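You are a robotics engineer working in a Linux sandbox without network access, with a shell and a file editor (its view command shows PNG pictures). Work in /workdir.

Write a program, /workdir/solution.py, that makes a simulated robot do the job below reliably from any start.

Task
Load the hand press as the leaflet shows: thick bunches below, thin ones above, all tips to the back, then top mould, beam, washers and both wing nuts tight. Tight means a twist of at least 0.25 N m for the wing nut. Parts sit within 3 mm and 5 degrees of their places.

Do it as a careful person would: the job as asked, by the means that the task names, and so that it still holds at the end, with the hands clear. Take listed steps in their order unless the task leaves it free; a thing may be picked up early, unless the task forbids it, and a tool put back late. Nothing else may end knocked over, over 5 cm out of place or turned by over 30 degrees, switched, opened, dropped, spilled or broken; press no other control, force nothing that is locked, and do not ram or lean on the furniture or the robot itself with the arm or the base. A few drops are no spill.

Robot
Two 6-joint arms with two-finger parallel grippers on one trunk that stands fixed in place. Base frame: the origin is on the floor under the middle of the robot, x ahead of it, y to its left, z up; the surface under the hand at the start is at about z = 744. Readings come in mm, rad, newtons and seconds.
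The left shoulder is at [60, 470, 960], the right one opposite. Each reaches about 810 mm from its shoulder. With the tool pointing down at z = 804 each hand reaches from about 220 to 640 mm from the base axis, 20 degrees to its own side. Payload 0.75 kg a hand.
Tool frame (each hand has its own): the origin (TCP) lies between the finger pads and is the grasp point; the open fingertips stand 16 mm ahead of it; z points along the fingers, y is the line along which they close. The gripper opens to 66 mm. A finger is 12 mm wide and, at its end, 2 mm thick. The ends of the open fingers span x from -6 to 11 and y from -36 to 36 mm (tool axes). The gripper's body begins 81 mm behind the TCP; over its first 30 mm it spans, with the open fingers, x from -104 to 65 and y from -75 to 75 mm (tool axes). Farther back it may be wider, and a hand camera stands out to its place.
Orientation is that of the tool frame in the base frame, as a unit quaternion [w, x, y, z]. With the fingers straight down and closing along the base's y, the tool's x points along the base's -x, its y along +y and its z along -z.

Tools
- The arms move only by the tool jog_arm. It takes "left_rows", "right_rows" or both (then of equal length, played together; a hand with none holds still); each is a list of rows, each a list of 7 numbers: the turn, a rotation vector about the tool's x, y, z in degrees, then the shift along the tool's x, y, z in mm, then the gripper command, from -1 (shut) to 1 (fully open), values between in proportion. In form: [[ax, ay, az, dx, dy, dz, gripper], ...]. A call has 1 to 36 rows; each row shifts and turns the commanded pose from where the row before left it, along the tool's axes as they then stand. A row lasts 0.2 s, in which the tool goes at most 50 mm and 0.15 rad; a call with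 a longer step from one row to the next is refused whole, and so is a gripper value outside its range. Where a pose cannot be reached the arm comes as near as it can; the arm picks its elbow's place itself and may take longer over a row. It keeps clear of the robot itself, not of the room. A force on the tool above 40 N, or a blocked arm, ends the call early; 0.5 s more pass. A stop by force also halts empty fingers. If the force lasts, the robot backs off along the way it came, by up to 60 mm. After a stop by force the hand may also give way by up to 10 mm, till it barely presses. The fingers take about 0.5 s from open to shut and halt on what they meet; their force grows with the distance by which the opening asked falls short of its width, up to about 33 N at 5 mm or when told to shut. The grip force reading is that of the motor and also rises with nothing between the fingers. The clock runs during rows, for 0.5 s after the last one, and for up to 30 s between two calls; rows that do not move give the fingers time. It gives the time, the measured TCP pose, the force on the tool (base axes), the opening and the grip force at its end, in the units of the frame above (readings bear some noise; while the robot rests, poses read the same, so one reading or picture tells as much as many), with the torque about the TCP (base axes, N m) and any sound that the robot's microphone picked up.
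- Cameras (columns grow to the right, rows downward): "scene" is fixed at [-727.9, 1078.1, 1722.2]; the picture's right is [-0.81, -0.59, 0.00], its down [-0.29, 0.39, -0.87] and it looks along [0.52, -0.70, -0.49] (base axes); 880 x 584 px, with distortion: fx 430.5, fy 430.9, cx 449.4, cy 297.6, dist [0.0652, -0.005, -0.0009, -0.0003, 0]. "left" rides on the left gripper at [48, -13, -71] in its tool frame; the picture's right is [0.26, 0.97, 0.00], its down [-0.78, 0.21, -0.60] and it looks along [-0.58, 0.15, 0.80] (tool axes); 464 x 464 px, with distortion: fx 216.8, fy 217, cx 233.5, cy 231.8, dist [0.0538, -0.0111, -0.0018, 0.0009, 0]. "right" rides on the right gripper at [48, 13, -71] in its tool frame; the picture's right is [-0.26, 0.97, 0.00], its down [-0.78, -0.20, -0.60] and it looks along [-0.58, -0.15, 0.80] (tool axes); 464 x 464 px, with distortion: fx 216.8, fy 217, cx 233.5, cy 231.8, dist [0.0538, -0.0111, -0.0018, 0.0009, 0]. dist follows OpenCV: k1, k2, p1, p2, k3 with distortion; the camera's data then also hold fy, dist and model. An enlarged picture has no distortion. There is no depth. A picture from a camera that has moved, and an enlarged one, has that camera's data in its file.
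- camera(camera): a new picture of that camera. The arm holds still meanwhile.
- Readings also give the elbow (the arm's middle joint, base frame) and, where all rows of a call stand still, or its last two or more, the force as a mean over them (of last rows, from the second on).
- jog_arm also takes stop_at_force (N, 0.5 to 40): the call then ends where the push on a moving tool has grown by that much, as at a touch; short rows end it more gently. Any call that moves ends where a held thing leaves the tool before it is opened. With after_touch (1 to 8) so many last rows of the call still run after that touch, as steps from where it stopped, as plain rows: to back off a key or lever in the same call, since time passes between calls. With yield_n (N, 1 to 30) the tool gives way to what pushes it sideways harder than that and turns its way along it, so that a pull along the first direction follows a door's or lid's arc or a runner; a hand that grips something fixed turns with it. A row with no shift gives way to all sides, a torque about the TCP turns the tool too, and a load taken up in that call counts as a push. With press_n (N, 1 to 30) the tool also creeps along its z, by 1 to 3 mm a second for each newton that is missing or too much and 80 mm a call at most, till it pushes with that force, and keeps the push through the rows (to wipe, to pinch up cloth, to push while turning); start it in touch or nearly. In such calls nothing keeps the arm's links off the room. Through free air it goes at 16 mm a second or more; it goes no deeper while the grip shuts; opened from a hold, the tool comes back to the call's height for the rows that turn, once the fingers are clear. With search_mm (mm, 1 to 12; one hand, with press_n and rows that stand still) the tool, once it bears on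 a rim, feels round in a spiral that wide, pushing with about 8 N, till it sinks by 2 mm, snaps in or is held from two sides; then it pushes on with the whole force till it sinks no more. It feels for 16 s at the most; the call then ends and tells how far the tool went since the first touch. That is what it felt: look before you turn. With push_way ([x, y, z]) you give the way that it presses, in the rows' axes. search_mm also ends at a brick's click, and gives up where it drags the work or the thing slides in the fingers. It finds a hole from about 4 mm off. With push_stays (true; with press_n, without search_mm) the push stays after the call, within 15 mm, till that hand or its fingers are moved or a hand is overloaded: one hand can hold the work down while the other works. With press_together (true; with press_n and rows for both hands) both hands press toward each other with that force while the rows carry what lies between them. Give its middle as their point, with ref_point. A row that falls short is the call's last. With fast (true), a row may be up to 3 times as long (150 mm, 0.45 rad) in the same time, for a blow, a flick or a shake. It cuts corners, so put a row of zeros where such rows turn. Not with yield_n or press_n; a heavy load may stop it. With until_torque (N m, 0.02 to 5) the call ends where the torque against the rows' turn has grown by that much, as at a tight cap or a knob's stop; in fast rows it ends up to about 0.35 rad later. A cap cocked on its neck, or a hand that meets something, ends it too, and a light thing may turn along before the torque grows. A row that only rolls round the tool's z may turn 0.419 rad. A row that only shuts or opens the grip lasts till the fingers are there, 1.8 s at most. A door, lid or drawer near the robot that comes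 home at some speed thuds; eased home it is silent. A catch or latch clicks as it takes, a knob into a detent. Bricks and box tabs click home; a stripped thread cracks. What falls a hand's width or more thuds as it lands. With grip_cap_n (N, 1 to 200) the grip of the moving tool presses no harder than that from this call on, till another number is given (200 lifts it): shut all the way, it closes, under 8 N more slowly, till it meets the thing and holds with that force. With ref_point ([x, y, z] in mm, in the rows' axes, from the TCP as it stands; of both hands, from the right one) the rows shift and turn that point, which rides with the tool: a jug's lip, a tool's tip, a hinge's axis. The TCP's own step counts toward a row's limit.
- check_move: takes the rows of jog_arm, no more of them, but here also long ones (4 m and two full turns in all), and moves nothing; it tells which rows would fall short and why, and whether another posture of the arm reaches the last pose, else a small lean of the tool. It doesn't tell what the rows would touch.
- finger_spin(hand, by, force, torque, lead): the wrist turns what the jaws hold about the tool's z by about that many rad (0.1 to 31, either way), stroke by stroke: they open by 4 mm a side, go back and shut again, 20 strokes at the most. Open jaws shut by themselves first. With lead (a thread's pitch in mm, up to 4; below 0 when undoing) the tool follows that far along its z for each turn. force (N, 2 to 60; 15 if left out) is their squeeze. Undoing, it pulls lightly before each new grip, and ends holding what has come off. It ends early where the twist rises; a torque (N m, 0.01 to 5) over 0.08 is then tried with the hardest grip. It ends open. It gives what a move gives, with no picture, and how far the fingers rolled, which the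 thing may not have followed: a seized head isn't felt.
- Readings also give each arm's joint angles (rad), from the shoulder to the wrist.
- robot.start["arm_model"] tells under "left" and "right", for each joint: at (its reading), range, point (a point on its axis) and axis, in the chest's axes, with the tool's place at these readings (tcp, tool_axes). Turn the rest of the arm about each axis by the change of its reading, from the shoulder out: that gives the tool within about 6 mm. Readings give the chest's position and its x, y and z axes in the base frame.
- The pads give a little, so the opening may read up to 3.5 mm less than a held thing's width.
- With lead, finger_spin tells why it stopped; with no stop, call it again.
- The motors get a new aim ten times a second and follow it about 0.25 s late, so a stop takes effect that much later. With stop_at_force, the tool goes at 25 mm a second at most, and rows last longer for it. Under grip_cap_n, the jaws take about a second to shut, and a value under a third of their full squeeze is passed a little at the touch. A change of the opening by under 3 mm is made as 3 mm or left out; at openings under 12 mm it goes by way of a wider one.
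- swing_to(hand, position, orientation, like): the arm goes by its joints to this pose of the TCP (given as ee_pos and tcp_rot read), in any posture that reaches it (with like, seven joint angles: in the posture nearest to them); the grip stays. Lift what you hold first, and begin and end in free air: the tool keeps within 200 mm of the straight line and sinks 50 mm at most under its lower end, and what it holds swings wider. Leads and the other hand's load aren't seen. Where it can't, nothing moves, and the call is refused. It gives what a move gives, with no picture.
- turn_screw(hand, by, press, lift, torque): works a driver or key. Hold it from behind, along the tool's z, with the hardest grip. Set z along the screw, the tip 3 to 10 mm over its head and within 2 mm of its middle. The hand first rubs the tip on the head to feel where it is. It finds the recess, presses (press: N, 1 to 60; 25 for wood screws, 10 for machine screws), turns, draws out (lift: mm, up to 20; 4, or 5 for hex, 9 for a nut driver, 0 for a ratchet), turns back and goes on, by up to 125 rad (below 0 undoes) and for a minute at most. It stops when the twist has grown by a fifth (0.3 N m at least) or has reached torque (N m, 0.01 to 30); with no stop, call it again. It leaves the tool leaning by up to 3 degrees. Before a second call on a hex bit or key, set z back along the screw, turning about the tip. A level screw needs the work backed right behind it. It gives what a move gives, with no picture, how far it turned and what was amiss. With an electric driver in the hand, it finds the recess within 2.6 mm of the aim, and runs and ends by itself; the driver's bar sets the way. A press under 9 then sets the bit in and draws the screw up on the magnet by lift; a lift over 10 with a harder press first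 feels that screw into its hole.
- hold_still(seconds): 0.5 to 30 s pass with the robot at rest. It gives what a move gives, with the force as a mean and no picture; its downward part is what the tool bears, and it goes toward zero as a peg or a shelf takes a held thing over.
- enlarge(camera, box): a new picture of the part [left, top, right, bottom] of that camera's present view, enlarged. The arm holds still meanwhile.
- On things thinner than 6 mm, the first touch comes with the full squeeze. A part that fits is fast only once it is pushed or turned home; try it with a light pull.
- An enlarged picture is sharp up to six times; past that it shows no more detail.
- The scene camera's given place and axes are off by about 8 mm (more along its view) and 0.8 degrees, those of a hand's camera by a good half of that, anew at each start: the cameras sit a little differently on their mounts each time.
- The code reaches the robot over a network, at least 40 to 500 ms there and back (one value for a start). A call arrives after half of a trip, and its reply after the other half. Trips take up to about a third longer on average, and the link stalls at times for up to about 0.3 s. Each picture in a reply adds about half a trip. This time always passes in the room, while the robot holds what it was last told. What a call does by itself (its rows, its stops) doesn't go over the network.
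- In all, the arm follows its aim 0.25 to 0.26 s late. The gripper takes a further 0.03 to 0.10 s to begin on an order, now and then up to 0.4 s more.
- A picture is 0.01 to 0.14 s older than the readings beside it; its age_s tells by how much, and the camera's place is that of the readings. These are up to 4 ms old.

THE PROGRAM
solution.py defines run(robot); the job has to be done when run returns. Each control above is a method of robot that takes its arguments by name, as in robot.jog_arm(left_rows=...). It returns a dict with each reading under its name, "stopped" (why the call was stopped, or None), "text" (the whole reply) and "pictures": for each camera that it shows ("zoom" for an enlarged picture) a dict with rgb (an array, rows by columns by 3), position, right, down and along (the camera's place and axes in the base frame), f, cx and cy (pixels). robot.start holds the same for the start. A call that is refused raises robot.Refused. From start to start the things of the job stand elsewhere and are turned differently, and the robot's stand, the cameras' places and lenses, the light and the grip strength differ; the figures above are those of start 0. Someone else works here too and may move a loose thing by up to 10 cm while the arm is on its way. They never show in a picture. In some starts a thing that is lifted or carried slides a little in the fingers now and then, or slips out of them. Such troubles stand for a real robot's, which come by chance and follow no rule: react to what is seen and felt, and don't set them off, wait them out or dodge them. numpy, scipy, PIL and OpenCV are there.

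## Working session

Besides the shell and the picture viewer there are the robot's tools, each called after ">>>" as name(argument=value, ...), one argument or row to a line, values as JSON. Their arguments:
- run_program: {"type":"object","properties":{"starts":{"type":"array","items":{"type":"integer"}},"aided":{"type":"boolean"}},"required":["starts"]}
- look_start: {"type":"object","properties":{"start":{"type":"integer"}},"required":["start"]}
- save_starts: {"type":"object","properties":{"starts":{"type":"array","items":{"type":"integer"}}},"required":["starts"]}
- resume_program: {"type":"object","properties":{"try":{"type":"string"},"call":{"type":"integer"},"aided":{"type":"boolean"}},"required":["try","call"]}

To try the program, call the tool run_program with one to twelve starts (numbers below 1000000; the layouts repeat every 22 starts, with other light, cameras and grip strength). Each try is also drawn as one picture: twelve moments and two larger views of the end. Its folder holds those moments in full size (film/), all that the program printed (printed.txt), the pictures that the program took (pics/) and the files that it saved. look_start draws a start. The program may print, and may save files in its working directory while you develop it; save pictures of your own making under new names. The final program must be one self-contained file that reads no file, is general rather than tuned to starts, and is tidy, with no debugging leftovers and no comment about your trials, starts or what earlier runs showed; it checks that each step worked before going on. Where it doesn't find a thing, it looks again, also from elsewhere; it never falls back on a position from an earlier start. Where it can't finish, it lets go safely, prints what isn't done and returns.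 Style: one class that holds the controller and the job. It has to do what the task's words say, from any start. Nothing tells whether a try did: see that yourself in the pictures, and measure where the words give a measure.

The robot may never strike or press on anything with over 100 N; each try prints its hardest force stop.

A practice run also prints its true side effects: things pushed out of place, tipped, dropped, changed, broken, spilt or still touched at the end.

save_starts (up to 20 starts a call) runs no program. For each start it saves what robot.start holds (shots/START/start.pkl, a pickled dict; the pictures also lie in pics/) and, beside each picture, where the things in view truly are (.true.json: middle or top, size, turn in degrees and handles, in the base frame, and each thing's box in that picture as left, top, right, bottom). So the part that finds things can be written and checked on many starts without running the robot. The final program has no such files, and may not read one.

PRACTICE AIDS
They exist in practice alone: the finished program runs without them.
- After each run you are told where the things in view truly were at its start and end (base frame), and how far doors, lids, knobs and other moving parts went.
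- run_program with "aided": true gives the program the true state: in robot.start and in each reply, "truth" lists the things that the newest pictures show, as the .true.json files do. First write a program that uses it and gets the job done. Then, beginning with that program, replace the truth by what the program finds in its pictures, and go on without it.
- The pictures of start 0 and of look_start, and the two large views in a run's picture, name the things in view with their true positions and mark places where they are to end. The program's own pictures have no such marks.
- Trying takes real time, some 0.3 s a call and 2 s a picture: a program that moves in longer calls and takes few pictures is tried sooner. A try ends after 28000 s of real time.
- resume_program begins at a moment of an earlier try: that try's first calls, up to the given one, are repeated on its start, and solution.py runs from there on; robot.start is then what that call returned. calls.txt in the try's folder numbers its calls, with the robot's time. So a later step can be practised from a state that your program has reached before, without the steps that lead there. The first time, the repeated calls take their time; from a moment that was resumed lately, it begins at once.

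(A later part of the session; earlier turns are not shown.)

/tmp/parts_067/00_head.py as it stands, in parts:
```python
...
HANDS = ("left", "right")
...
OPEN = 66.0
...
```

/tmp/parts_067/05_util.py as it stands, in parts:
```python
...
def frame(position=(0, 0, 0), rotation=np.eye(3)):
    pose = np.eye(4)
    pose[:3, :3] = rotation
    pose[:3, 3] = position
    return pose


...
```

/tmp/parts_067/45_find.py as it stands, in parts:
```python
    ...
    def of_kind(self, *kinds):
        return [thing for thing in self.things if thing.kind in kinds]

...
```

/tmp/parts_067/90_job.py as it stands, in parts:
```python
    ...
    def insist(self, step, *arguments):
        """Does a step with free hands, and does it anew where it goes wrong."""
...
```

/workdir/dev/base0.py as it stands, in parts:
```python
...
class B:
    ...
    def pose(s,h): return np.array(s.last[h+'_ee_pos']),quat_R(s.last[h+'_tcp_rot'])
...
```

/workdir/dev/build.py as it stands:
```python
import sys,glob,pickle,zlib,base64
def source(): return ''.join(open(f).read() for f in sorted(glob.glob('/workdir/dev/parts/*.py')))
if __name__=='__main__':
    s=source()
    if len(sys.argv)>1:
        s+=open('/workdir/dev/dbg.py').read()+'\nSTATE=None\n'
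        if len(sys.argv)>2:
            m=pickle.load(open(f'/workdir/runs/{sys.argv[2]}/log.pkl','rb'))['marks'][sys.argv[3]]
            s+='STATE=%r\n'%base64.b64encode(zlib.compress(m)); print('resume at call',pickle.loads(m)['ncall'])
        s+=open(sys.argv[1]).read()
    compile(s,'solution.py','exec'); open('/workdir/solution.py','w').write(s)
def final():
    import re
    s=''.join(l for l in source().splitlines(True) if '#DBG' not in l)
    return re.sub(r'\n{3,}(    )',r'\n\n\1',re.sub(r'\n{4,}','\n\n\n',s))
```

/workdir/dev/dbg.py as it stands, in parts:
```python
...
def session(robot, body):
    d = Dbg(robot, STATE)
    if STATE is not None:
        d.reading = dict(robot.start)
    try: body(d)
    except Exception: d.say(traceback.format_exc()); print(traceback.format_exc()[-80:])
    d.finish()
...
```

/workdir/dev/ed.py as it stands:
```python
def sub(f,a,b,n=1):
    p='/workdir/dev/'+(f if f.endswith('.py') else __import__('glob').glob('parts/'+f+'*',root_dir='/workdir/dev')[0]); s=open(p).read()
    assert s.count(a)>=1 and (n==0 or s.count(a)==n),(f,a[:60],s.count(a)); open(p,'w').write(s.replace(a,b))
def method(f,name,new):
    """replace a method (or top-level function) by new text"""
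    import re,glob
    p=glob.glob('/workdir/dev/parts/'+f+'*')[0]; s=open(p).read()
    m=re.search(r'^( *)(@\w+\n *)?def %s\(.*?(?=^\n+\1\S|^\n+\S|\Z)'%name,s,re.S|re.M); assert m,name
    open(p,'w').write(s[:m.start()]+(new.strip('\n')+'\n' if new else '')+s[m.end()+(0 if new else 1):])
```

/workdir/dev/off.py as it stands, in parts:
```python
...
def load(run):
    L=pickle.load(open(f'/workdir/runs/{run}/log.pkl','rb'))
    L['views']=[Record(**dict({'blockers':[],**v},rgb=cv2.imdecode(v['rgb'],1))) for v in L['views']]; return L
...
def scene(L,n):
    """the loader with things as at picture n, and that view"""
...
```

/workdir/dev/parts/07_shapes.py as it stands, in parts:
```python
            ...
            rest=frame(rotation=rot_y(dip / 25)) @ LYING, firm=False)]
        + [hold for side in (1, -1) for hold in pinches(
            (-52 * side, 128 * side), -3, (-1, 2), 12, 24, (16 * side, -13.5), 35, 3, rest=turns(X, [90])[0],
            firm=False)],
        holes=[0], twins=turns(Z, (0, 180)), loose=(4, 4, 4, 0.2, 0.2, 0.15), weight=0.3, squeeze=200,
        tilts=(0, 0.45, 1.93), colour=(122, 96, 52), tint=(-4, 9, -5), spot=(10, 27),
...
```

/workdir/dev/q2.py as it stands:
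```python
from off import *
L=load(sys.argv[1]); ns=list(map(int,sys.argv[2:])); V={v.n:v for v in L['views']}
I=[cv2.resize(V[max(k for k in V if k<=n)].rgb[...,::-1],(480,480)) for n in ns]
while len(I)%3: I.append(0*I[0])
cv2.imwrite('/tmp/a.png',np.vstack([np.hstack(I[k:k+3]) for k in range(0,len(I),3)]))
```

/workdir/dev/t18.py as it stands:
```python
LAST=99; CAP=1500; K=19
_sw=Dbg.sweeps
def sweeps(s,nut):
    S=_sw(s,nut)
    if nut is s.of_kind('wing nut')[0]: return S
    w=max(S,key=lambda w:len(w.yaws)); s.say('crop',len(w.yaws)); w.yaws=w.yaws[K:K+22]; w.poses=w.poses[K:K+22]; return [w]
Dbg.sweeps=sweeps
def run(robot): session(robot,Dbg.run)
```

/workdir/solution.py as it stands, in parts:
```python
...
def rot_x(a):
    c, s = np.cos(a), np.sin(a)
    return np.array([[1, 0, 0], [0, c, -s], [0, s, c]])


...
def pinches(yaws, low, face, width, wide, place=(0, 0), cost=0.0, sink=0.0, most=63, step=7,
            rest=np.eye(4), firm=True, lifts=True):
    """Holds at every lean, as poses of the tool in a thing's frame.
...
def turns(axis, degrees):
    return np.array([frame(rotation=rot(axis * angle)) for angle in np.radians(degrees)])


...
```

```bash
cd /workdir/dev; cat dbg.py | cut -c1-240
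```

```text
import pickle, time, traceback, base64, zlib
np.set_printoptions(precision=2, suppress=True, linewidth=200)
class Dbg(PressLoader):
    def __init__(s, robot, state=None):
        s.ncall = 0; s.log = []; s.vlog = []; s.txt = open('log.txt', 'w'); s.marks = {}; s.fits = []
        if state is None: super().__init__(robot)
        else:
            s.__dict__.update(pickle.loads(zlib.decompress(base64.b64decode(state)))); s.robot = robot; unpack(s)
    def call(s, name, **k):
        if s.ncall > globals().get('CAP', 2200): raise SystemError('cap')
        t = time.time(); r = super().call(name, **k); s.ncall += 1
        s.log.append(dict(n=s.ncall, name=name, k={a: b for a, b in k.items() if 'rows' not in a}, wall=time.time() - t, r={a: b for a, b in r.items() if a not in ('pictures', 'text')}, q={h: s.arms[h].q.copy() for h in HANDS}, cmd={h: s.ar
        if r.get('stopped'): s.say('STOPPED', r['stopped'])
        odd = {a: b for a, b in r.items() if not a.startswith(('left_', 'right_', 'chest', 'clock', 'truth', 'text', 'pictures', 'stop', 'taken')) and 'joints allow' not in a}
        if odd and name != 'enlarge': s.say('ODD', odd)
        if 'truth' in r: s.truth = r['truth']
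        return r
    def make_view(s, hand, picture):
        v = super().make_view(hand, picture); v.n = s.ncall
        d = {a: b for a, b in v.__dict__.items() if a not in ('light', 'free')}; d['rgb'] = cv2.imencode('.jpg', v.rgb, [cv2.IMWRITE_JPEG_QUALITY, 96, cv2.IMWRITE_JPEG_SAMPLING_FACTOR, cv2.IMWRITE_JPEG_SAMPLING_FACTOR_444])[1]; d['things'] 
    def refit(s, thing, views, *a, **k):
        f = super().refit(thing, views, *a, **k); s.fits.append(([v.n for v in views], thing.kind, f.pose)); return f
    def say(s, *a): print('[%d %.0fs]' % (s.ncall, s.reading['clock']), *[round(float(x), 2) if isinstance(x, float) else x for x in a], file=s.txt, flush=True)
    def mark(s, name):
        D = {k: v for k, v in s.__dict__.items() if k not in ('robot', 'log', 'vlog', 'txt', 'marks', 'fits')}
        s.marks[name] = pickle.dumps(pack(D)); s.say('MARK', name)
        if name == str(globals().get('LAST')): raise SystemError('last')
    def finish(s, **extra):
        pickle.dump(dict(log=s.log, views=s.vlog, marks=s.marks, fits=s.fits, start=s.robot.start, **extra), open('log.pkl', 'wb'))
def session(robot, body):
    d = Dbg(robot, STATE)
    if STATE is not None:
        d.reading = dict(robot.start)
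    try: body(d)
    except Exception: d.say(traceback.format_exc()); print(traceback.format_exc()[-80:])
    d.finish()
def mm(g): return (g * np.repeat([1, 1000], 3)).round(1)
def show(T): return np.r_[T[:3, 3], np.degrees(heading(T[:3, 0])), T[:2, 2] * 1000].round(1)

def pack(D):
    T = D['things']; ix = lambda v: ('#', T.index(v)) if isinstance(v, Thing) else v
    D = {k: ix(v) for k, v in D.items()}; D['things'] = [{k: ix(v) for k, v in vars(t).items() if k not in ('shape', 'screens')} for t in T]
    D['arms'] = {h: Record(**{k: ix(v) for k, v in vars(a).items()}) for h, a in D['arms'].items()}; return D
def unpack(s):
    s.mishaps=[]
    T = [Thing(t['kind'], t['pose']) for t in s.things]
    for t, u in zip(T, s.things): t.__dict__.update(u)
    s.things = T
    for o in [s, *T, *s.arms.values()]:
        for k, v in list(vars(o).items()):
            if isinstance(v, tuple) and len(v) == 2 and isinstance(v[0], str) and v[0] == '#': setattr(o, k, T[v[1]])
def get(d, kind): return [t for t in d.things if t.kind == kind][0]
def ball(c, r): return np.array(c) + r * np.r_[np.eye(3), -np.eye(3)]
def lag(d, h='left'): a = d.arms[h]; T, p, x = d.chain(h, a.q); return (np.linalg.solve(np.vstack([np.cross(x, T[:3, 3] - p).T, x.T]), gap(T, a.command)) * 1000).round(0)
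def tell(d, name): d.say([(t['centre'], t['yaw'], t['tilt']) for t in getattr(d, 'truth', []) if name in t['name']])
def state(d, tag, h='left'): d.say(tag, d.tool(h)[:3, 3] - Z * d.table, 'open', d.opening(h), d.reading[h + '_grasp_force'], 'lag', lag(d, h), 'F', d.reading[h + '_wrist_force'], d.reading[h + '_ft_torque'])
```

```bash
cd /workdir/dev; cat > mk18.py <<'EOF'
from off import *
L=load('067_start116'); e=[e for e in L['log'] if e['n']==958][0]; d,v=scene(L,960)
nut=min(d.of_kind('wing nut'),key=lambda t:t.pose[2,3])
open('t18.py','w').write(f'''LAST=19
def job(s):
    s.ncall=958
    for h,q,c in {[(h,e['q'][h].tolist(),e['cmd'][h].tolist()) for h in HANDS]}:
        s.arms[h].q=np.array(q); s.arms[h].command=np.array(c); s.arms[h].grip=OPEN
    nut=[t for t in s.of_kind('wing nut') if not t.done][0]; nut.pose=np.array({nut.pose.tolist()})
    s.insist(s.load,nut,s.press.pose@frame((131,0,127.5)))
def run(robot): session(robot,job)
''')
EOF
./py mk18.py; python3 build.py t18.py 067_start116 18
```

```text
resume at call 832
```

>>> resume_program(
  try="067_start116",
  call=958,
)

```text
start 116: the program ran to its end; ended at 2706 s after 227 calls; force stops 2, the hardest at 40 N; side effects: none; picture: runs/068_start116/film.png
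truly, at the start (base frame, mm): middle mould middle [368.0, 18.0, 761.0], turned 121.0 degrees; top mould middle [579.0, 500.0, 765.0], turned -98.0 degrees; press beam middle [411.0, 437.0, 758.0], turned 100.0 degrees; thick bunch middle [586.0, -178.0, 766.0], turned 9.0 degrees; thick bunch middle [686.0, -163.0, 758.0], turned -82.0 degrees; thick bunch middle [597.0, -249.0, 766.0], turned -171.0 degrees; thick bunch middle [602.0, -285.0, 766.0], turned 9.0 degrees; thick bunch middle [634.0, -446.0, 758.0], turned -147.0 degrees; thick bunch middle [613.0, -356.0, 766.0], turned -171.0 degrees; thin bunch middle [418.0, -202.0, 764.0], turned -175.0 degrees; thin bunch middle [421.0, -238.0, 764.0], turned 5.0 degrees; thin bunch middle [424.0, -274.0, 764.0], turned 5.0 degrees; thin bunch middle [472.0, -448.0, 756.0], turned 174.0 degrees; thin bunch middle [431.0, -346.0, 764.0], turned 5.0 degrees; thin bunch middle [434.0, -382.0, 764.0], turned 5.0 degrees; press washer middle [307.0, 304.0, 765.0], turned -93.0 degrees
truly, at the end (base frame, mm): middle mould middle [573.0, 66.0, 797.0], turned -82.0 degrees; top mould middle [573.0, 66.0, 827.0], turned -82.0 degrees; press beam middle [574.0, 67.0, 854.0], turned 98.0 degrees; press washer middle [591.0, -64.0, 865.0], turned 162.0 degrees; wing nut middle [591.0, -63.0, 883.0], turned -149.0 degrees; hand press leaflet middle [813.0, 6.0, 880.0], turned -78.0 degrees; thick bunch board middle [599.0, -268.0, 755.0], turned -81.0 degrees; thin bunch board middle [426.0, -293.0, 754.0], turned -85.0 degrees
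```

```bash
cd /workdir/dev; ./lg 068_start116 'inspect|plan|shut|TROUBLE|ODD|at put|STOPPED' | cut -c1-140 | head -50; echo; ./lg 067_start122 'STOPPED|MARK' | cut -c1-60 | awk '{printf "%s %s;", $1, ($2=="MARK"?"M"$3:"s")}'
```

```text
[962] inspect wing nut 0.78 119 [-0.71 0.91 1.32] 31.5
[962] TROUBLE no hand can bring the wing nut to its place
[966] inspect wing nut 0.72 106 [0.38 0.15 -0.31] 19.22
[966] TROUBLE no hand can bring the wing nut to its place
[970] inspect wing nut 0.77 109 [-0.28 -0.34 -1.07] 13.46
[970] TROUBLE no hand can bring the wing nut to its place
[974] inspect wing nut 0.87 139 [0.52 -1.01 -0.86] 20.6
[974] plan left 145.82 False [19.53 13 18.01] [572.4 245.7 757.4 69.5 944.8 -300.9]
[983] shut 13.1 21.7
[990] at put 0 [0.1 -0.1 0.5 -0.4 3.4 3.8] [-40.46 -33.7]
[997] inspect wing nut 0.89 164 [9.66 -0.61 -5.03] 49.51
[997] plan right 17.26 True [8.08 0 15.06] [395.1 -5.3 748.6 80.1 -0.5 -3.3]
[1004] shut 19.2 22.0
[1035] at put 0 [1 0.9 0.8 1.1 -1 7.5] [42.75 -1.65]
[1059] STOPPED stopped in row 13 (right hand):  at 40 N
[1086] STOPPED stopped in row 10 (right hand): the held thing left the tool
[1145] STOPPED stopped in row 18 (right hand): the held thing left the tool
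[1174] STOPPED stopped in row 1 (right hand): the held thing left the tool
[1182] STOPPED stopped in row 17 (right hand): the held thing left the tool

[32] M0;[77] M1;[123] M2;[174] M3;[222] M4;[268] M5;[296] M6;[327] s;[349] M7;[396] M8;[439] M9;[485] M10;[532] M11;[557] M12;[591] M13;[634] M14;[676] M15;[705] M16;[755] M17;[815] s;[851] s;[852] s;[860] s;[867] s;[887] s;[906] s;[910] M18;[976] s;[977] s;[995] s;[996] s;[1021] s;[1022] s;[1031] s;[1032] s;[1039] s;[1051] s;[1052] s;[1053] s;[1068] s;[1076] s;[1077] s;[1078] s;[1088] s;[1089] s;[1090] s;[1116] s;[1117] s;[1118] s;[1121] M19;[1146] s;[1172] s;[1173] s;[1197] s;[1198] s;[1207] s;[1246] s;[1247] s;[1248] s;[1256] s;[1257] s;[1266] s;[1267] s;[1268] s;[1275] s;[1276] s;[1277] s;[1285] s;[1286] s;[1296] s;[1314] s;[1315] s;[1331] s;[1332] s;[1345] s;[1352] s;[1373] M20;[1402] s;[1403] s;[1411] s;[1412] s;[1420] s;[1462] s;
```

```bash
cd /workdir/dev; ./lg 067_start124 | grep -v fills | cut -c1-140 | awk -F'[][]' '$2>=445 && $2<=665'; ./py q2.py 067_start124 463 466 480 488 529 636
```

```text
[446] at grasp [-0.77 -0.74 -0.67 -0.01 0 -0]
[447] shut 15.7 5.0
[449] STOPPED stopped in row 7 (right hand): the held thing left the tool
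[449] TROUBLE stopped in row 7 (right hand): the held thing left the tool
[457] inspect thin bunch 0.08 11 [6.01 -6.6 2.57] 43.89
[464] inspect thin bunch 0.65 84 [0.21 -0.44 -1.24] 37.9
[464] plan left 70.3 True [0 31.98 14.34] [318.7 -141.7 755.6 -89.7 8.7 8.9]
[467] hover 0.51 20 [0.49 -1.55 0.44] [-33.44 -10.68]
[472] at grasp [2.8 -0.39 1.59 0 0 0.01]
[473] shut 25.7 3.8
[473] TROUBLE the fingers missed the thin bunch
[484] inspect thin bunch 0.16 11 [-19.69 10.24 -5.73] 56.57
[490] inspect thin bunch 0.31 27 [-22.54 4.81 -4.37] 55.74
[527] inspect thin bunch 0.57 54 [-3.37 -0.05 -3.15] 53.26
[527] plan right 71.8 False [0 -16.94 14.02] [315.4 -141.9 752.6 -104.7 -21.9 189]
[531] hover 0.62 15 [-0.04 -0.24 -0.32] [-16.68 10.05]
[535] at grasp [0.01 -1.15 -1.15 -0.01 0 0]
[536] shut 33.0 3.0
[536] TROUBLE the fingers missed the thin bunch
[545] inspect thin bunch 0.28 20 [-15.62 5.73 1.15] 43.59
[553] inspect thin bunch 0.21 16 [-17.63 5.57 1.67] 42.66
[591] inspect thin bunch 0.28 24 [-18.05 5.72 1.33] 41.21
[630] inspect thin bunch 0.29 19 [-17.08 5.83 -2.21] 43.09
[630] TROUBLE the thin bunch is nowhere to be seen
[637] inspect thin bunch 0.23 23 [-17.32 -4.74 2.27] 45.3
[644] inspect thin bunch 0.27 27 [-17.63 -4.57 2.91] 46.41
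```

View /tmp/a.png

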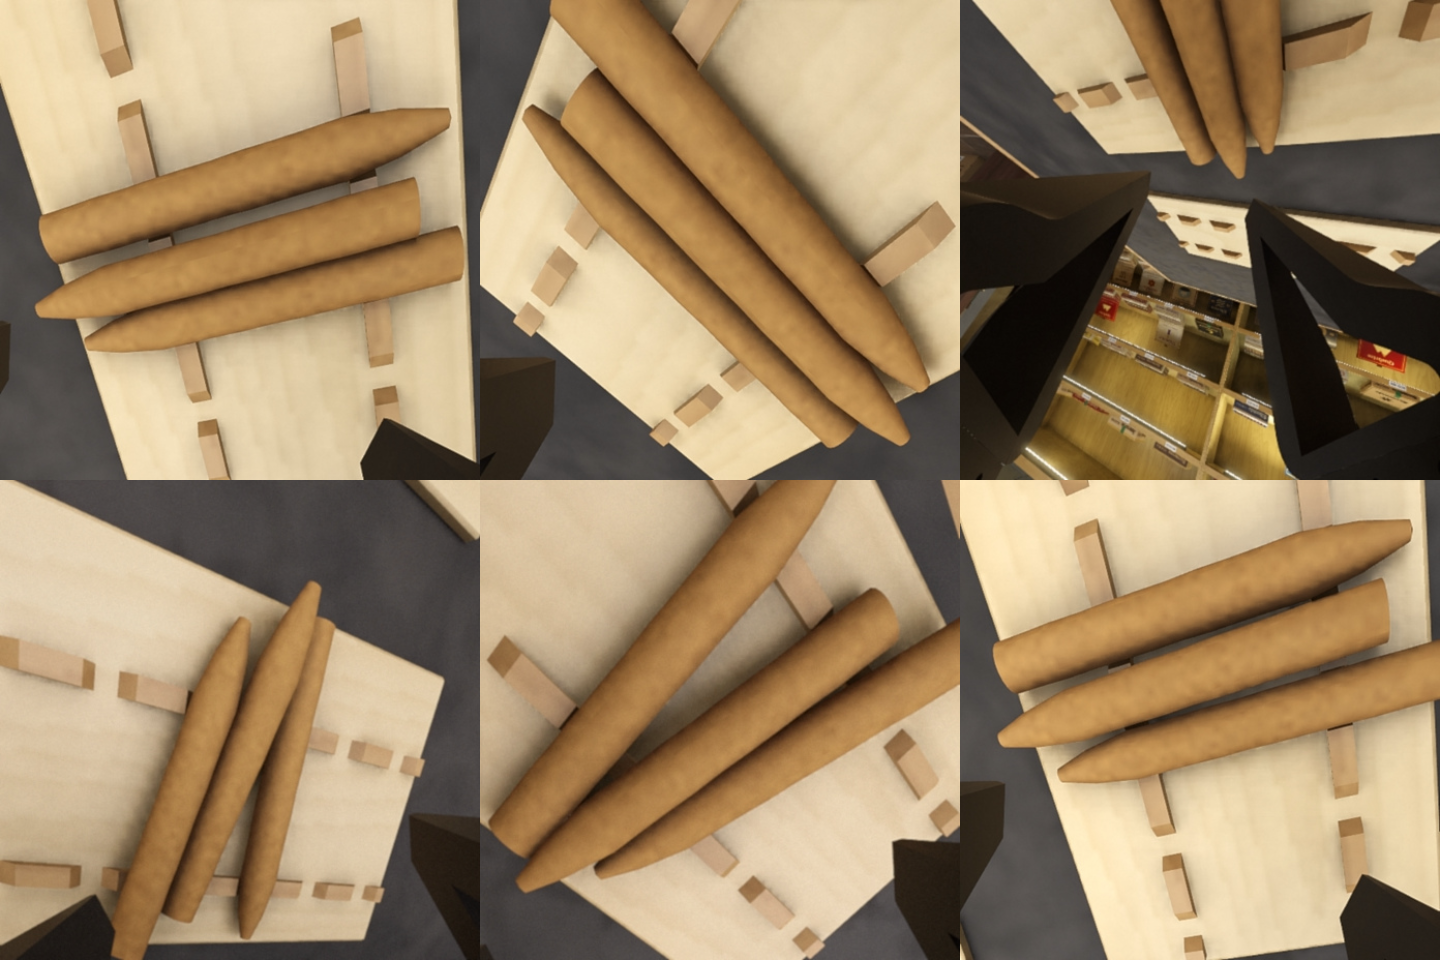

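```bash
cd /workdir/dev; python3 - <<'EOF'
from ed import *
sub('07','''        + [hold for side in (1, -1) for hold in pinches(
            (-52 * side, 128 * side), -3, (-1, 2), 12, 24, (16 * side, -13.5), 35, 3, rest=turns(X, [90])[0],
            firm=False)],
''','''        + [hold for side in (1, -1) for hold in pinches(
            (-52 * side, 128 * side), -3, (-1, 2), 12, 24, (16 * side, -13.5), 35, 3,
            rest=frame(rotation=rot_x(np.pi / 2)), firm=False)],
''')
import build; s=build.final(); open('/workdir/solution.py','w').write(s); open('/tmp/final_069.py','w').write(s)
import ast,re
from collections import Counter
t=ast.parse(s); W=Counter(re.findall(r'[A-Za-z_]\w*',s))
names=[n.name for n in ast.walk(t) if isinstance(n,(ast.FunctionDef,ast.ClassDef))]+[x.id for n in t.body if isinstance(n,ast.Assign) for x in ast.walk(n.targets[0]) if isinstance(x,ast.Name)]+[(a.asname or a.name) for n in t.body if isinstance(n,(ast.Import,ast.ImportFrom)) for a in n.names]
print('unused',[n for n in names if W[n]<2]); print('long',[i+1 for i,l in enumerate(s.split('\n')) if len(l)>120]); print(re.findall(r'say\(|mark\(|DBG|\bopen\(|self\.cover',s), len(s.split('\n')))
for f in ast.walk(t):
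    if isinstance(f,ast.FunctionDef):
        st={n.id for n in ast.walk(f) if isinstance(n,ast.Name) and isinstance(n.ctx,ast.Store)}|{a.arg for a in f.args.args}; ld={n.id for n in ast.walk(f) if isinstance(n,ast.Name) and isinstance(n.ctx,ast.Load)}
        if st-ld-{'_','self'}: print(f.name,st-ld)
g={}; exec(s,g); meth=set(dir(g['PressLoader'])); print(set(re.findall(r'self\.(\w+)\(',s))-meth)
print(re.findall(r'^class .*',s,re.M))
EOF
cp -r parts /tmp/parts_069
```

```text
unused []
long []
[] 2294
set()
['class Trouble(Exception):', 'class Thing:', 'class PressLoader:']
```

>>> run_program(
  starts=[128,129,130,131,132,133,134,135,136,137,138,139],
)

```text
start 128: the program ran to its end; ended at 3944 s after 1380 calls; force stops 7, the hardest at 40 N; side effects: none; picture: runs/069_start128/film.png
truly, at the start (base frame, mm): middle mould middle [430.0, 39.0, 757.0], turned -92.0 degrees; top mould middle [651.0, 472.0, 761.0], turned 94.0 degrees; press beam middle [517.0, 408.0, 754.0], turned -89.0 degrees; thick bunch middle [604.0, -210.0, 762.0], turned -2.0 degrees; thick bunch middle [671.0, -170.0, 754.0], turned -2.0 degrees; thick bunch middle [602.0, -282.0, 762.0], turned 178.0 degrees; thick bunch middle [743.0, -455.0, 754.0], turned -44.0 degrees; thick bunch middle [600.0, -354.0, 762.0], turned -2.0 degrees; thick bunch middle [599.0, -390.0, 762.0], turned 178.0 degrees; thin bunch middle [424.0, -205.0, 760.0], turned 178.0 degrees; thin bunch middle [423.0, -241.0, 760.0], turned -2.0 degrees; thin bunch middle [439.0, -162.0, 752.0], turned 172.0 degrees; thin bunch middle [421.0, -313.0, 760.0], turned 178.0 degrees; thin bunch middle [447.0, -488.0, 752.0], turned -53.0 degrees; thin bunch middle [330.0,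 -451.0, 752.0], turned -99.0 degrees; press washer middle [415.0, 382.0, 761.0], turned -91.0 degrees
truly, at the end (base frame, mm): middle mould middle [620.0, 34.0, 793.0], turned -92.0 degrees; top mould middle [619.0, 35.0, 823.0], turned -92.0 degrees; press beam middle [620.0, 35.0, 850.0], turned -91.0 degrees; press washer middle [624.0, 164.0, 861.0], turned 0.0 degrees; wing nut middle [624.0, 165.0, 874.0], turned 1.0 degrees; wing nut middle [617.0, -97.0, 874.0], turned 48.0 degrees; wing nut board middle [416.0, 422.0, 754.0], turned -90.0 degrees; thin bunch board middle [421.0, -295.0, 750.0], turned -92.0 degrees; thick bunch board middle [601.0, -299.0, 751.0], turned -92.0 degrees
The press is loaded and both wing nuts are tight.

start 129: the program ran to its end; ended at 3306 s after 1239 calls; force stops 0; side effects: none; picture: runs/069_start129/film.png
truly, at the start (base frame, mm): middle mould middle [375.0, 23.0, 761.0], turned -83.0 degrees; top mould middle [636.0, 417.0, 765.0], turned -154.0 degrees; press beam middle [405.0, 398.0, 758.0], turned -96.0 degrees; thick bunch middle [552.0, -198.0, 767.0], turned 0.0 degrees; thick bunch middle [552.0, -234.0, 767.0], turned 0.0 degrees; thick bunch middle [440.0, -440.0, 759.0], turned 9.0 degrees; thick bunch middle [389.0, -532.0, 759.0], turned 24.0 degrees; thick bunch middle [545.0, -376.0, 767.0], turned -89.0 degrees; thick bunch middle [714.0, -408.0, 759.0], turned -29.0 degrees; thin bunch middle [374.0, -216.0, 764.0], turned -179.0 degrees; thin bunch middle [375.0, -252.0, 764.0], turned 1.0 degrees; thin bunch middle [275.0, -397.0, 756.0], turned 89.0 degrees; thin bunch middle [376.0, -324.0, 764.0], turned -179.0 degrees; thin bunch middle [377.0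, -360.0, 764.0], turned 1.0 degrees; thin bunch middle [378.0, -396.0, 764.0], turned 1.0 degrees; press washer middle [319.0, 304.0, 766.0], turned -88.0 degrees
truly, at the end (base frame, mm): middle mould middle [556.0, 34.0, 797.0], turned -88.0 degrees; top mould middle [557.0, 33.0, 827.0], turned -88.0 degrees; press beam middle [558.0, 33.0, 854.0], turned -88.0 degrees; press washer middle [554.0, 165.0, 866.0], turned 61.0 degrees; wing nut middle [554.0, 165.0, 879.0], turned 2.0 degrees; wing nut middle [561.0, -97.0, 879.0], turned 61.0 degrees; wing nut board middle [317.0, 344.0, 758.0], turned -88.0 degrees; thin bunch board middle [376.0, -306.0, 755.0], turned -89.0 degrees; thick bunch board middle [552.0, -288.0, 756.0], turned -90.0 degrees
The press is loaded and both wing nuts are tight.

start 130: the program ran to its end; ended at 1487 s after 646 calls; force stops 0; side effects: wm washer0 is still touched; picture: runs/069_start130/film.png
truly, at the start (base frame, mm): middle mould middle [362.0, -64.0, 748.0], turned -91.0 degrees; top mould middle [614.0, 371.0, 752.0], turned -80.0 degrees; press beam middle [453.0, 365.0, 745.0], turned -87.0 degrees; thick bunch middle [601.0, -288.0, 753.0], turned -6.0 degrees; thick bunch middle [598.0, -324.0, 753.0], turned -6.0 degrees; thick bunch middle [594.0, -360.0, 753.0], turned 174.0 degrees; thick bunch middle [590.0, -396.0, 753.0], turned -6.0 degrees; thick bunch middle [445.0, -175.0, 745.0], turned 88.0 degrees; thick bunch middle [583.0, -468.0, 753.0], turned 174.0 degrees; thin bunch middle [675.0, -553.0, 743.0], turned -32.0 degrees; thin bunch middle [616.0, -233.0, 743.0], turned 0.0 degrees; thin bunch middle [399.0, -352.0, 751.0], turned -7.0 degrees; thin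 bunch middle [395.0, -388.0, 751.0], turned 173.0 degrees; thin bunch middle [393.0, -535.0, 743.0], turned 176.0 degrees; thin bunch middle [385.0, -460.0, 751.0], turned -7.0 degrees; press washer middle [354.0, 270.0, 752.0], turned -91.0 degrees
truly, at the end (base frame, mm): middle mould middle [576.0, -36.0, 784.0], turned -91.0 degrees; top mould middle [576.0, -36.0, 814.0], turned -91.0 degrees; press beam middle [577.0, -37.0, 841.0], turned -91.0 degrees; press washer middle [396.0, 5.0, 770.0], turned 56.0 degrees; wing nut middle [336.0, 492.0, 747.0], turned -179.0 degrees; wing nut middle [308.0, 326.0, 747.0], turned 69.0 degrees; wing nut board middle [355.0, 310.0, 744.0], turned -92.0 degrees; thin bunch board middle [397.0, -371.0, 741.0], turned -97.0 degrees; hand press leaflet middle [808.0, -29.0, 867.0], turned -92.0 degrees; thick bunch board middle [593.0, -377.0, 742.0], turned -96.0 degrees
Stopped: a pose is out of reach. Not done: loading 1 x washer, loading 2 x wing nut, tightening the wing nuts.
The hands are not clear: a pose is out of reach.

start 131: the program ran to its end; ended at 2512 s after 1015 calls; force stops 5, the hardest at 49 N; side effects: none; picture: runs/069_start131/film.png
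truly, at the start (base frame, mm): middle mould middle [348.0, -42.0, 751.0], turned -94.0 degrees; top mould middle [644.0, 355.0, 755.0], turned 59.0 degrees; press beam middle [429.0, 316.0, 748.0], turned -97.0 degrees; thick bunch middle [511.0, -299.0, 756.0], turned -4.0 degrees; thick bunch middle [596.0, -449.0, 752.0], turned -40.0 degrees; thick bunch middle [506.0, -371.0, 756.0], turned 176.0 degrees; thick bunch middle [564.0, -256.0, 748.0], turned 177.0 degrees; thick bunch middle [521.0, -553.0, 748.0], turned 168.0 degrees; thick bunch middle [361.0, -397.0, 756.0], turned 175.0 degrees; thin bunch middle [331.0, -287.0, 754.0], turned 176.0 degrees; thin bunch middle [329.0, -323.0, 754.0], turned -4.0 degrees; thin bunch middle [327.0, -359.0, 754.0], turned -4.0 degrees; thin bunch middle [421.0, -579.0, 746.0], turned -86.0 degrees; thin bunch middle [268.0, -506.0, 750.0], turned -76.0 degrees; thin bunch middle [228.0, -340.0, 746.0], turned 96.0 degrees; press washer middle [351.0, 322.0, 755.0], turned -93.0 degrees
truly, at the end (base frame, mm): middle mould middle [536.0, -55.0, 787.0], turned -94.0 degrees; top mould middle [536.0, -55.0, 817.0], turned -94.0 degrees; press beam middle [538.0, -56.0, 844.0], turned -94.0 degrees; press washer middle [529.0, -186.0, 855.0], turned 56.0 degrees; press washer middle [546.0, 75.0, 855.0], turned -14.0 degrees; wing nut middle [546.0, 76.0, 868.0], turned -5.0 degrees; wing nut middle [528.0, -186.0, 868.0], turned 69.0 degrees; thin bunch board middle [325.0, -376.0, 744.0], turned -94.0 degrees; wing nut board middle [353.0, 362.0, 747.0], turned -94.0 degrees; thick bunch board middle [505.0, -388.0, 745.0], turned -94.0 degrees; green-banded sampler cigar middle [395.0, 821.0, 754.0],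 turned 176.0 degrees
The press is loaded and both wing nuts are tight.

start 132: the program ran to its end; ended at 3035 s after 1296 calls; force stops 4, the hardest at 47 N; side effects: none; picture: runs/069_start132/film.png
truly, at the start (base frame, mm): middle mould middle [436.0, 110.0, 754.0], turned -85.0 degrees; top mould middle [639.0, 539.0, 758.0], turned 154.0 degrees; press beam middle [426.0, 524.0, 751.0], turned -84.0 degrees; thick bunch middle [613.0, -119.0, 759.0], turned 4.0 degrees; thick bunch middle [615.0, -155.0, 759.0], turned 4.0 degrees; thick bunch middle [517.0, -421.0, 751.0], turned -53.0 degrees; thick bunch middle [631.0, -416.0, 751.0], turned -88.0 degrees; thick bunch middle [708.0, -217.0, 756.0], turned -28.0 degrees; thick bunch middle [734.0, -312.0, 755.0], turned 2.0 degrees; thin bunch middle [643.0, -55.0, 749.0], turned 3.0 degrees; thin bunch middle [436.0, -166.0, 757.0], turned 4.0 degrees; thin bunch middle [332.0, -258.0, 749.0], turned -92.0 degrees; thin bunch middle [441.0, -238.0, 757.0], turned -176.0 degrees; thin bunch middle [389.0, -428.0, 749.0], turned -83.0 degrees; thin bunch middle [445.0, -310.0, 757.0], turned 4.0 degrees; press washer middle [358.0, 411.0, 758.0], turned -86.0 degrees
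truly, at the end (base frame, mm): middle mould middle [606.0, 126.0, 790.0], turned -86.0 degrees; top mould middle [606.0, 126.0, 820.0], turned -86.0 degrees; press beam middle [607.0, 127.0, 847.0], turned 93.0 degrees; press washer middle [615.0, -5.0, 858.0], turned 154.0 degrees; press washer middle [599.0, 257.0, 858.0], turned 7.0 degrees; wing nut middle [616.0, -4.0, 871.0], turned -118.0 degrees; wing nut middle [599.0, 257.0, 872.0], turned -122.0 degrees; wing nut board middle [356.0, 451.0, 751.0], turned -86.0 degrees; thin bunch board middle [439.0, -221.0, 748.0], turned -86.0 degrees
The press is loaded and both wing nuts are tight.

start 133: the program ran to its end; ended at 3187 s after 1288 calls; force stops 5, the hardest at 43 N; side effects: none; picture: runs/069_start133/film.png
truly, at the start (base frame, mm): middle mould middle [374.0, 61.0, 759.0], turned -91.0 degrees; top mould middle [644.0, 465.0, 763.0], turned 96.0 degrees; press beam middle [461.0, 433.0, 756.0], turned -91.0 degrees; thick bunch middle [599.0, -142.0, 757.0], turned 4.0 degrees; thick bunch middle [550.0, -229.0, 765.0], turned -4.0 degrees; thick bunch middle [548.0, -265.0, 765.0], turned 176.0 degrees; thick bunch middle [627.0, -468.0, 757.0], turned 155.0 degrees; thick bunch middle [543.0, -337.0, 765.0], turned -4.0 degrees; thick bunch middle [247.0, -346.0, 757.0], turned -107.0 degrees; thin bunch middle [356.0, -144.0, 754.0], turned 177.0 degrees; thin bunch middle [332.0, -216.0, 763.0], turned -8.0 degrees; thin bunch middle [418.0, -454.0, 754.0], turned 24.0 degrees; thin bunch middle [366.0, -290.0, 762.0], turned 176.0 degrees; thin bunch middle [363.0, -326.0, 762.0], turned -4.0 degrees; thin bunch middle [361.0, -362.0, 762.0], turned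 -4.0 degrees; press washer middle [368.0, 381.0, 764.0], turned -93.0 degrees
truly, at the end (base frame, mm): middle mould middle [577.0, 50.0, 795.0], turned -94.0 degrees; top mould middle [576.0, 50.0, 825.0], turned -94.0 degrees; press beam middle [578.0, 51.0, 852.0], turned -94.0 degrees; press washer middle [586.0, 181.0, 864.0], turned -10.0 degrees; press washer middle [570.0, -80.0, 864.0], turned 35.0 degrees; wing nut middle [569.0, -80.0, 877.0], turned -156.0 degrees; wing nut middle [586.0, 181.0, 877.0], turned -4.0 degrees; wing nut board middle [370.0, 421.0, 756.0], turned -93.0 degrees; thin bunch board middle [367.0, -273.0, 753.0], turned -94.0 degrees; thick bunch board middle [546.0, -285.0, 754.0], turned -93.0 degrees
The press is loaded and both wing nuts are tight.

start 134: the program ran to its end; ended at 3030 s after 1172 calls; force stops 15, the hardest at 40 N; side effects: none; picture: runs/069_start134/film.png
truly, at the start (base frame, mm): middle mould middle [342.0, 130.0, 759.0], turned -101.0 degrees; top mould middle [651.0, 513.0, 763.0], turned -180.0 degrees; press beam middle [421.0, 500.0, 756.0], turned -83.0 degrees; thick bunch middle [542.0, -50.0, 756.0], turned -169.0 degrees; thick bunch middle [523.0, -126.0, 764.0], turned -2.0 degrees; thick bunch middle [521.0, -162.0, 764.0], turned 178.0 degrees; thick bunch middle [366.0, -157.0, 765.0], turned -2.0 degrees; thick bunch middle [519.0, -234.0, 764.0], turned -2.0 degrees; thick bunch middle [518.0, -270.0, 764.0], turned 178.0 degrees; thin bunch middle [344.0, -85.0, 762.0], turned 178.0 degrees; thin bunch middle [343.0, -121.0, 762.0], turned -2.0 degrees; thin bunch middle [349.0, -370.0, 754.0], turned 165.0 degrees; thin bunch middle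 [232.0, -292.0, 754.0], turned -93.0 degrees; thin bunch middle [339.0, -229.0, 762.0], turned -2.0 degrees; thin bunch middle [338.0, -265.0, 762.0], turned -2.0 degrees; press washer middle [321.0, 461.0, 763.0], turned -92.0 degrees
truly, at the end (base frame, mm): middle mould middle [541.0, 154.0, 795.0], turned -92.0 degrees; top mould middle [541.0, 155.0, 825.0], turned -92.0 degrees; press beam middle [541.0, 153.0, 852.0], turned 88.0 degrees; press washer middle [537.0, 23.0, 863.0], turned 156.0 degrees; press washer middle [546.0, 285.0, 863.0], turned 107.0 degrees; wing nut middle [546.0, 285.0, 877.0], turned 44.0 degrees; wing nut middle [537.0, 23.0, 876.0], turned -82.0 degrees; wing nut board middle [323.0, 501.0, 756.0], turned -92.0 degrees; thin bunch board middle [341.0, -176.0, 753.0], turned -92.0 degrees
The press is loaded and both wing nuts are tight.

start 135: the program ran to its end; ended at 3396 s after 1210 calls; force stops 5, the hardest at 40 N; side effects: none; picture: runs/069_start135/film.png
truly, at the start (base frame, mm): middle mould middle [388.0, 60.0, 757.0], turned -102.0 degrees; top mould middle [631.0, 360.0, 761.0], turned 82.0 degrees; press beam middle [510.0, 431.0, 754.0], turned -106.0 degrees; thick bunch middle [579.0, -242.0, 762.0], turned 177.0 degrees; thick bunch middle [500.0, -268.0, 762.0], turned -13.0 degrees; thick bunch middle [528.0, -521.0, 754.0], turned 20.0 degrees; thick bunch middle [484.0, -339.0, 762.0], turned -13.0 degrees; thick bunch middle [311.0, -469.0, 754.0], turned -25.0 degrees; thick bunch middle [469.0, -409.0, 762.0], turned 167.0 degrees; thin bunch middle [337.0, -184.0, 760.0], turned 172.0 degrees; thin bunch middle [229.0, -179.0, 752.0], turned 87.0 degrees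; thin bunch middle [327.0, -255.0, 760.0], turned -8.0 degrees; thin bunch middle [535.0, -187.0, 752.0], turned -12.0 degrees; thin bunch middle [317.0, -326.0, 760.0], turned -8.0 degrees; press washer middle [411.0, 346.0, 761.0], turned -103.0 degrees; press washer middle [399.0, 293.0, 761.0], turned -103.0 degrees
truly, at the end (base frame, mm): middle mould middle [570.0, 4.0, 793.0], turned -102.0 degrees; top mould middle [570.0, 3.0, 823.0], turned -102.0 degrees; press beam middle [570.0, 4.0, 850.0], turned 77.0 degrees; press washer middle [542.0, -124.0, 861.0], turned -39.0 degrees; press washer middle [599.0, 131.0, 861.0], turned -28.0 degrees; wing nut middle [542.0, -124.0, 874.0], turned -114.0 degrees; wing nut middle [599.0, 132.0, 874.0], turned 171.0 degrees; wing nut board middle [420.0, 385.0, 754.0], turned -102.0 degrees; thick bunch board middle [488.0, -321.0, 751.0], turned -103.0 degrees; thin bunch board middle [324.0, -274.0, 750.0], turned -98.0 degrees
The press is loaded and both wing nuts are tight.

start 136: the program ran to its end; ended at 2964 s after 1230 calls; force stops 1, the hardest at 40 N; side effects: none; picture: runs/069_start136/film.png
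truly, at the start (base frame, mm): middle mould middle [345.0, 57.0, 755.0], turned -84.0 degrees; top mould middle [542.0, 510.0, 759.0], turned -84.0 degrees; press beam middle [382.0, 485.0, 752.0], turned -87.0 degrees; thick bunch middle [558.0, -164.0, 760.0], turned 6.0 degrees; thick bunch middle [570.0, -103.0, 752.0], turned 174.0 degrees; thick bunch middle [604.0, -417.0, 752.0], turned -158.0 degrees; thick bunch middle [569.0, -272.0, 760.0], turned 6.0 degrees; thick bunch middle [573.0, -308.0, 760.0], turned 6.0 degrees; thick bunch middle [577.0, -343.0, 760.0], turned -174.0 degrees; thin bunch middle [393.0, -470.0, 750.0], turned -46.0 degrees; thin bunch middle [364.0, -217.0, 758.0], turned 2.0 degrees; thin bunch middle [365.0, -253.0, 758.0], turned 2.0 degrees; thin bunch middle [366.0, -289.0, 758.0], turned -178.0 degrees; thin bunch middle [394.0, -127.0, 750.0], turned 176.0 degrees; thin bunch middle [368.0, -361.0, 758.0], turned 2.0 degrees; press washer middle [294.0, 384.0, 759.0], turned -85.0 degrees
truly, at the end (base frame, mm): middle mould middle [543.0, 80.0, 791.0], turned -84.0 degrees; top mould middle [542.0, 81.0, 821.0], turned -84.0 degrees; press beam middle [544.0, 80.0, 848.0], turned 96.0 degrees; press washer middle [557.0, -50.0, 859.0], turned -26.0 degrees; press washer middle [531.0, 211.0, 859.0], turned 56.0 degrees; wing nut middle [557.0, -50.0, 872.0], turned -115.0 degrees; wing nut middle [530.0, 211.0, 872.0], turned -12.0 degrees; wing nut board middle [291.0, 424.0, 752.0], turned -85.0 degrees; thin bunch board middle [365.0, -273.0, 748.0], turned -88.0 degrees; thick bunch board middle [567.0, -254.0, 749.0], turned -84.0 degrees
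The press is loaded and both wing nuts are tight.

start 137: the program ran to its end; ended at 3111 s after 1301 calls; force stops 13, the hardest at 40 N; side effects: none; picture: runs/069_start137/film.png
truly, at the start (base frame, mm): middle mould middle [411.0, 102.0, 756.0], turned -99.0 degrees; top mould middle [744.0, 518.0, 760.0], turned 154.0 degrees; press beam middle [497.0, 506.0, 753.0], turned -96.0 degrees; thick bunch middle [541.0, -132.0, 761.0], turned -9.0 degrees; thick bunch middle [629.0, -217.0, 753.0], turned -99.0 degrees; thick bunch middle [587.0, -85.0, 753.0], turned -6.0 degrees; thick bunch middle [524.0, -239.0, 761.0], turned -9.0 degrees; thick bunch middle [284.0, -379.0, 753.0], turned -20.0 degrees; thick bunch middle [511.0, -403.0, 753.0], turned -68.0 degrees; thin bunch middle [363.0, -104.0, 759.0], turned 171.0 degrees; thin bunch middle [358.0, -140.0, 759.0], turned -9.0 degrees; thin bunch middle [352.0, -175.0, 759.0], turned -9.0 degrees; thin bunch middle [346.0, -211.0, 759.0], turned 171.0 degrees; thin bunch middle [341.0, -247.0, 759.0], turned -9.0 degrees; thin bunch middle [403.0, -357.0, 751.0], turned 80.0 degrees; press washer middle [396.0, 442.0, 760.0], turned -91.0 degrees
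truly, at the end (base frame, mm): middle mould middle [588.0, 108.0, 792.0], turned -99.0 degrees; top mould middle [589.0, 107.0, 822.0], turned -99.0 degrees; press beam middle [588.0, 107.0, 849.0], turned 81.0 degrees; press washer middle [609.0, 237.0, 860.0], turned 161.0 degrees; wing nut middle [569.0, -21.0, 874.0], turned 173.0 degrees; wing nut middle [609.0, 238.0, 873.0], turned 177.0 degrees; wing nut board middle [397.0, 482.0, 753.0], turned -91.0 degrees; thin bunch board middle [350.0, -192.0, 750.0], turned -99.0 degrees; thick bunch board middle [526.0, -223.0, 750.0], turned -99.0 degrees
The press is loaded and both wing nuts are tight.

start 138: the program ran to its end; ended at 2426 s after 1071 calls; force stops 0; side effects: none; picture: runs/069_start138/film.png
truly, at the start (base frame, mm): middle mould middle [325.0, -39.0, 743.0], turned 121.0 degrees; top mould middle [536.0, 444.0, 747.0], turned -98.0 degrees; press beam middle [368.0, 381.0, 740.0], turned 100.0 degrees; thick bunch middle [543.0, -234.0, 749.0], turned 9.0 degrees; thick bunch middle [643.0, -220.0, 741.0], turned -82.0 degrees; thick bunch middle [554.0, -306.0, 749.0], turned -171.0 degrees; thick bunch middle [559.0, -341.0, 749.0], turned 9.0 degrees; thick bunch middle [591.0, -503.0, 741.0], turned -147.0 degrees; thick bunch middle [570.0, -412.0, 749.0], turned -171.0 degrees; thin bunch middle [375.0, -259.0, 746.0], turned -175.0 degrees; thin bunch middle [378.0, -295.0, 746.0], turned 5.0 degrees; thin bunch middle [381.0, -330.0, 746.0], turned 5.0 degrees; thin bunch middle [430.0, -504.0, 738.0], turned 174.0 degrees; thin bunch middle [388.0, -402.0, 746.0], turned 5.0 degrees; thin bunch middle [391.0, -438.0, 746.0], turned 5.0 degrees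; press washer middle [265.0, 248.0, 748.0], turned -93.0 degrees
truly, at the end (base frame, mm): middle mould middle [530.0, 10.0, 779.0], turned -82.0 degrees; top mould middle [530.0, 11.0, 809.0], turned -82.0 degrees; press beam middle [531.0, 9.0, 836.0], turned 98.0 degrees; press washer middle [549.0, -120.0, 848.0], turned 107.0 degrees; wing nut middle [513.0, 140.0, 861.0], turned -143.0 degrees; wing nut middle [549.0, -120.0, 861.0], turned 38.0 degrees; thin bunch board middle [383.0, -348.0, 737.0], turned -85.0 degrees; wing nut board middle [267.0, 288.0, 740.0], turned -94.0 degrees; thick bunch board middle [557.0, -323.0, 738.0], turned -81.0 degrees
The press is loaded and both wing nuts are tight.

start 139: the program ran to its end; ended at 3228 s after 1351 calls; force stops 11, the hardest at 40 N; side effects: none; picture: runs/069_start139/film.png
truly, at the start (base frame, mm): middle mould middle [362.0, 120.0, 758.0], turned 95.0 degrees; top mould middle [669.0, 509.0, 762.0], turned -169.0 degrees; press beam middle [445.0, 495.0, 755.0], turned -75.0 degrees; thick bunch middle [534.0, -129.0, 763.0], turned 8.0 degrees; thick bunch middle [539.0, -165.0, 763.0], turned 8.0 degrees; thick bunch middle [544.0, -200.0, 763.0], turned -172.0 degrees; thick bunch middle [510.0, -411.0, 755.0], turned 158.0 degrees; thick bunch middle [553.0, -272.0, 763.0], turned 8.0 degrees; thick bunch middle [716.0, -243.0, 755.0], turned 20.0 degrees; thin bunch middle [367.0, -115.0, 761.0], turned -177.0 degrees; thin bunch middle [368.0, -151.0, 761.0], turned 3.0 degrees; thin bunch middle [370.0, -187.0, 761.0], turned 3.0 degrees; thin bunch middle [372.0, -223.0, 761.0], turned -177.0 degrees; thin bunch middle [341.0, -411.0, 753.0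], turned 143.0 degrees; thin bunch middle [375.0, -295.0, 761.0], turned 3.0 degrees; press washer middle [280.0, 405.0, 763.0], turned -94.0 degrees
truly, at the end (base frame, mm): middle mould middle [543.0, 127.0, 794.0], turned -86.0 degrees; top mould middle [543.0, 127.0, 824.0], turned -86.0 degrees; press beam middle [543.0, 127.0, 851.0], turned -86.0 degrees; press washer middle [554.0, -3.0, 862.0], turned -40.0 degrees; press washer middle [534.0, 258.0, 862.0], turned 129.0 degrees; wing nut middle [535.0, 258.0, 876.0], turned 40.0 degrees; wing nut middle [553.0, -3.0, 876.0], turned -103.0 degrees; wing nut board middle [281.0, 445.0, 755.0], turned -95.0 degrees; thin bunch board middle [371.0, -205.0, 752.0], turned -87.0 degrees; thick bunch board middle [546.0, -218.0, 752.0], turned -82.0 degrees
The press is loaded and both wing nuts are tight.
```

```bash
cd /workdir/dev; tail -12 ../runs/069_start130/calls.txt | cut -c1-200; grep -n "out of reach" parts/*; sed -n '/def persist/,/def set_grip/p' parts/10_arm.py; grep -n "def still_holds" -A12 parts/*.py | cut -d- -f3-; grep -n "def solve(" -A22 parts/10_arm.py
```

```text
635 1470.2 s jog_arm
636 1471.7 s jog_arm
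637 1473.2 s jog_arm
638 1474.7 s jog_arm
639 1476.2 s jog_arm
640 1477.6 s jog_arm
641 1479.2 s jog_arm
642 1480.7 s jog_arm
643 1482.2 s jog_arm
644 1483.7 s jog_arm
645 1485.3 s jog_arm
646 1486.8 s jog_arm
parts/10_arm.py:80:        """The joint readings that truly put the tool at each pose, or NaN where it is out of reach.
parts/10_arm.py:153:            if reply["stopped"] or "out of reach" in reply["text"]:
parts/10_arm.py:227:                raise Trouble("a pose is out of reach")
    def persist(self, hand, find_path, **options):
        """Follows a path. After a stop, as by the joints' friction, it finds the path anew and goes slower."""
        for attempt in range(4):
            stops = [self.arms[hand].q, *find_path()]
            path = [q for a, b in zip(stops, stops[1:]) for q in self.joint_line(hand, a, b, 3 if attempt else 1)]
            try:
                return self.follow({hand: path}, **options)
            except Trouble as trouble:
                if attempt == 3 or not self.still_holds(hand):
                    raise trouble

    def still_holds(self, hand):
        return not self.arms[hand].held or self.opening(hand) > 1

    def glide(self, hand, goal, step=25.0, **options):
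        self.persist(hand, lambda: self.straight(hand, self.arms[hand].q, goal, step), **options)

    def settle(self, hand, goal, across=1.0, height=1.5, tries=5):
        """Brings the tool to a pose and corrects it till it is that near."""
        held = self.arms[hand].held
        span = 0.7 * held.shape.size if held else 40
        for tried in range(tries + 1):
            miss = gap(self.tool(hand), goal)
            if tried == tries or max(norm(miss[:2]), norm(miss[3:]) * span) < across and abs(miss[2]) < height:
                return
            if tried > 1 and norm(miss[:3]) > 13:
                raise Trouble("the hand is held up")
            self.glide(hand, goal, 12, rest=1)

    def bear(self, hand, wrenches):
        """Leans on what the tool touches with each force (N) and torque (N mm) in turn, a row each."""
        q = self.arms[hand].q
        tool, points, axes = self.chain(hand, q)
        torques = wrenches @ np.vstack([np.cross(axes, tool[:3, 3] - points).T, axes.T])
        leans = np.clip(torques / STIFFNESS, -0.1, 0.1)
        self.drive({hand: [self.aim(hand, q, np.clip(lean / 0.003, -1, 1)) + lean for lean in leans]})

    def set_grip(self, hand, opening, rows=3, **options):
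parts/10_arm.py:242:    def still_holds(self, hand):
        return not self.arms[hand].held or self.opening(hand) > 1

    def glide(self, hand, goal, step=25.0, **options):
        self.persist(hand, lambda: self.straight(hand, self.arms[hand].q, goal, step), **options)

    def settle(self, hand, goal, across=1.0, height=1.5, tries=5):
        """Brings the tool to a pose and corrects it till it is that near."""
        held = self.arms[hand].held
        span = 0.7 * held.shape.size if held else 40
        for tried in range(tries + 1):
            miss = gap(self.tool(hand), goal)
            if tried == tries or max(norm(miss[:2]), norm(miss[3:]) * span) < across and abs(miss[2]) < height:
100:    def solve(self, hand, pose, flex=1):
101-        q = self.solve_all(hand, pose[None], flex)[0]
102-        return None if np.isnan(q[0]) else q
103-
104-    def read_joints(self, hand):
105-        """The joint angles, sharpened by the finer readings of the tool's and the elbow's places."""
106-        q = np.array(self.reading[hand + "_joint angles"])[JOINTS]
107-        pose, points, axes = self.chain(hand, q)
108-        turn = Rotation.from_quat(np.roll(self.reading[hand + "_tcp_rot"], -1)).as_matrix()
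109-        elbow = np.cross(axes, points[2] - points).T * [1, 1, 0, 0, 0, 0]
110-        slopes = np.vstack([np.cross(axes, pose[:3, 3] - points).T, axes.T, elbow, np.eye(6)])
111-        misses = np.r_[gap(pose, frame(self.reading[hand + "_ee_pos"], turn)),
112-                       self.reading[hand + "_elbow"] - points[2], np.zeros(6)]
113-        noise = np.repeat([0.05, 0.0007, 0.05, 0.0006, 0.0006], 3)
114-        return q + np.linalg.lstsq(slopes / noise[:, None], misses / noise, rcond=None)[0]
115-
116-    # ------------------------------------------------------------------ motion
117-
118-    def call(self, name, **arguments):
119-        try:
120-            reply = getattr(self.robot, name)(**arguments)
121-        except self.robot.Refused as refusal:
122-            raise Trouble(str(refusal)) from refusal
```

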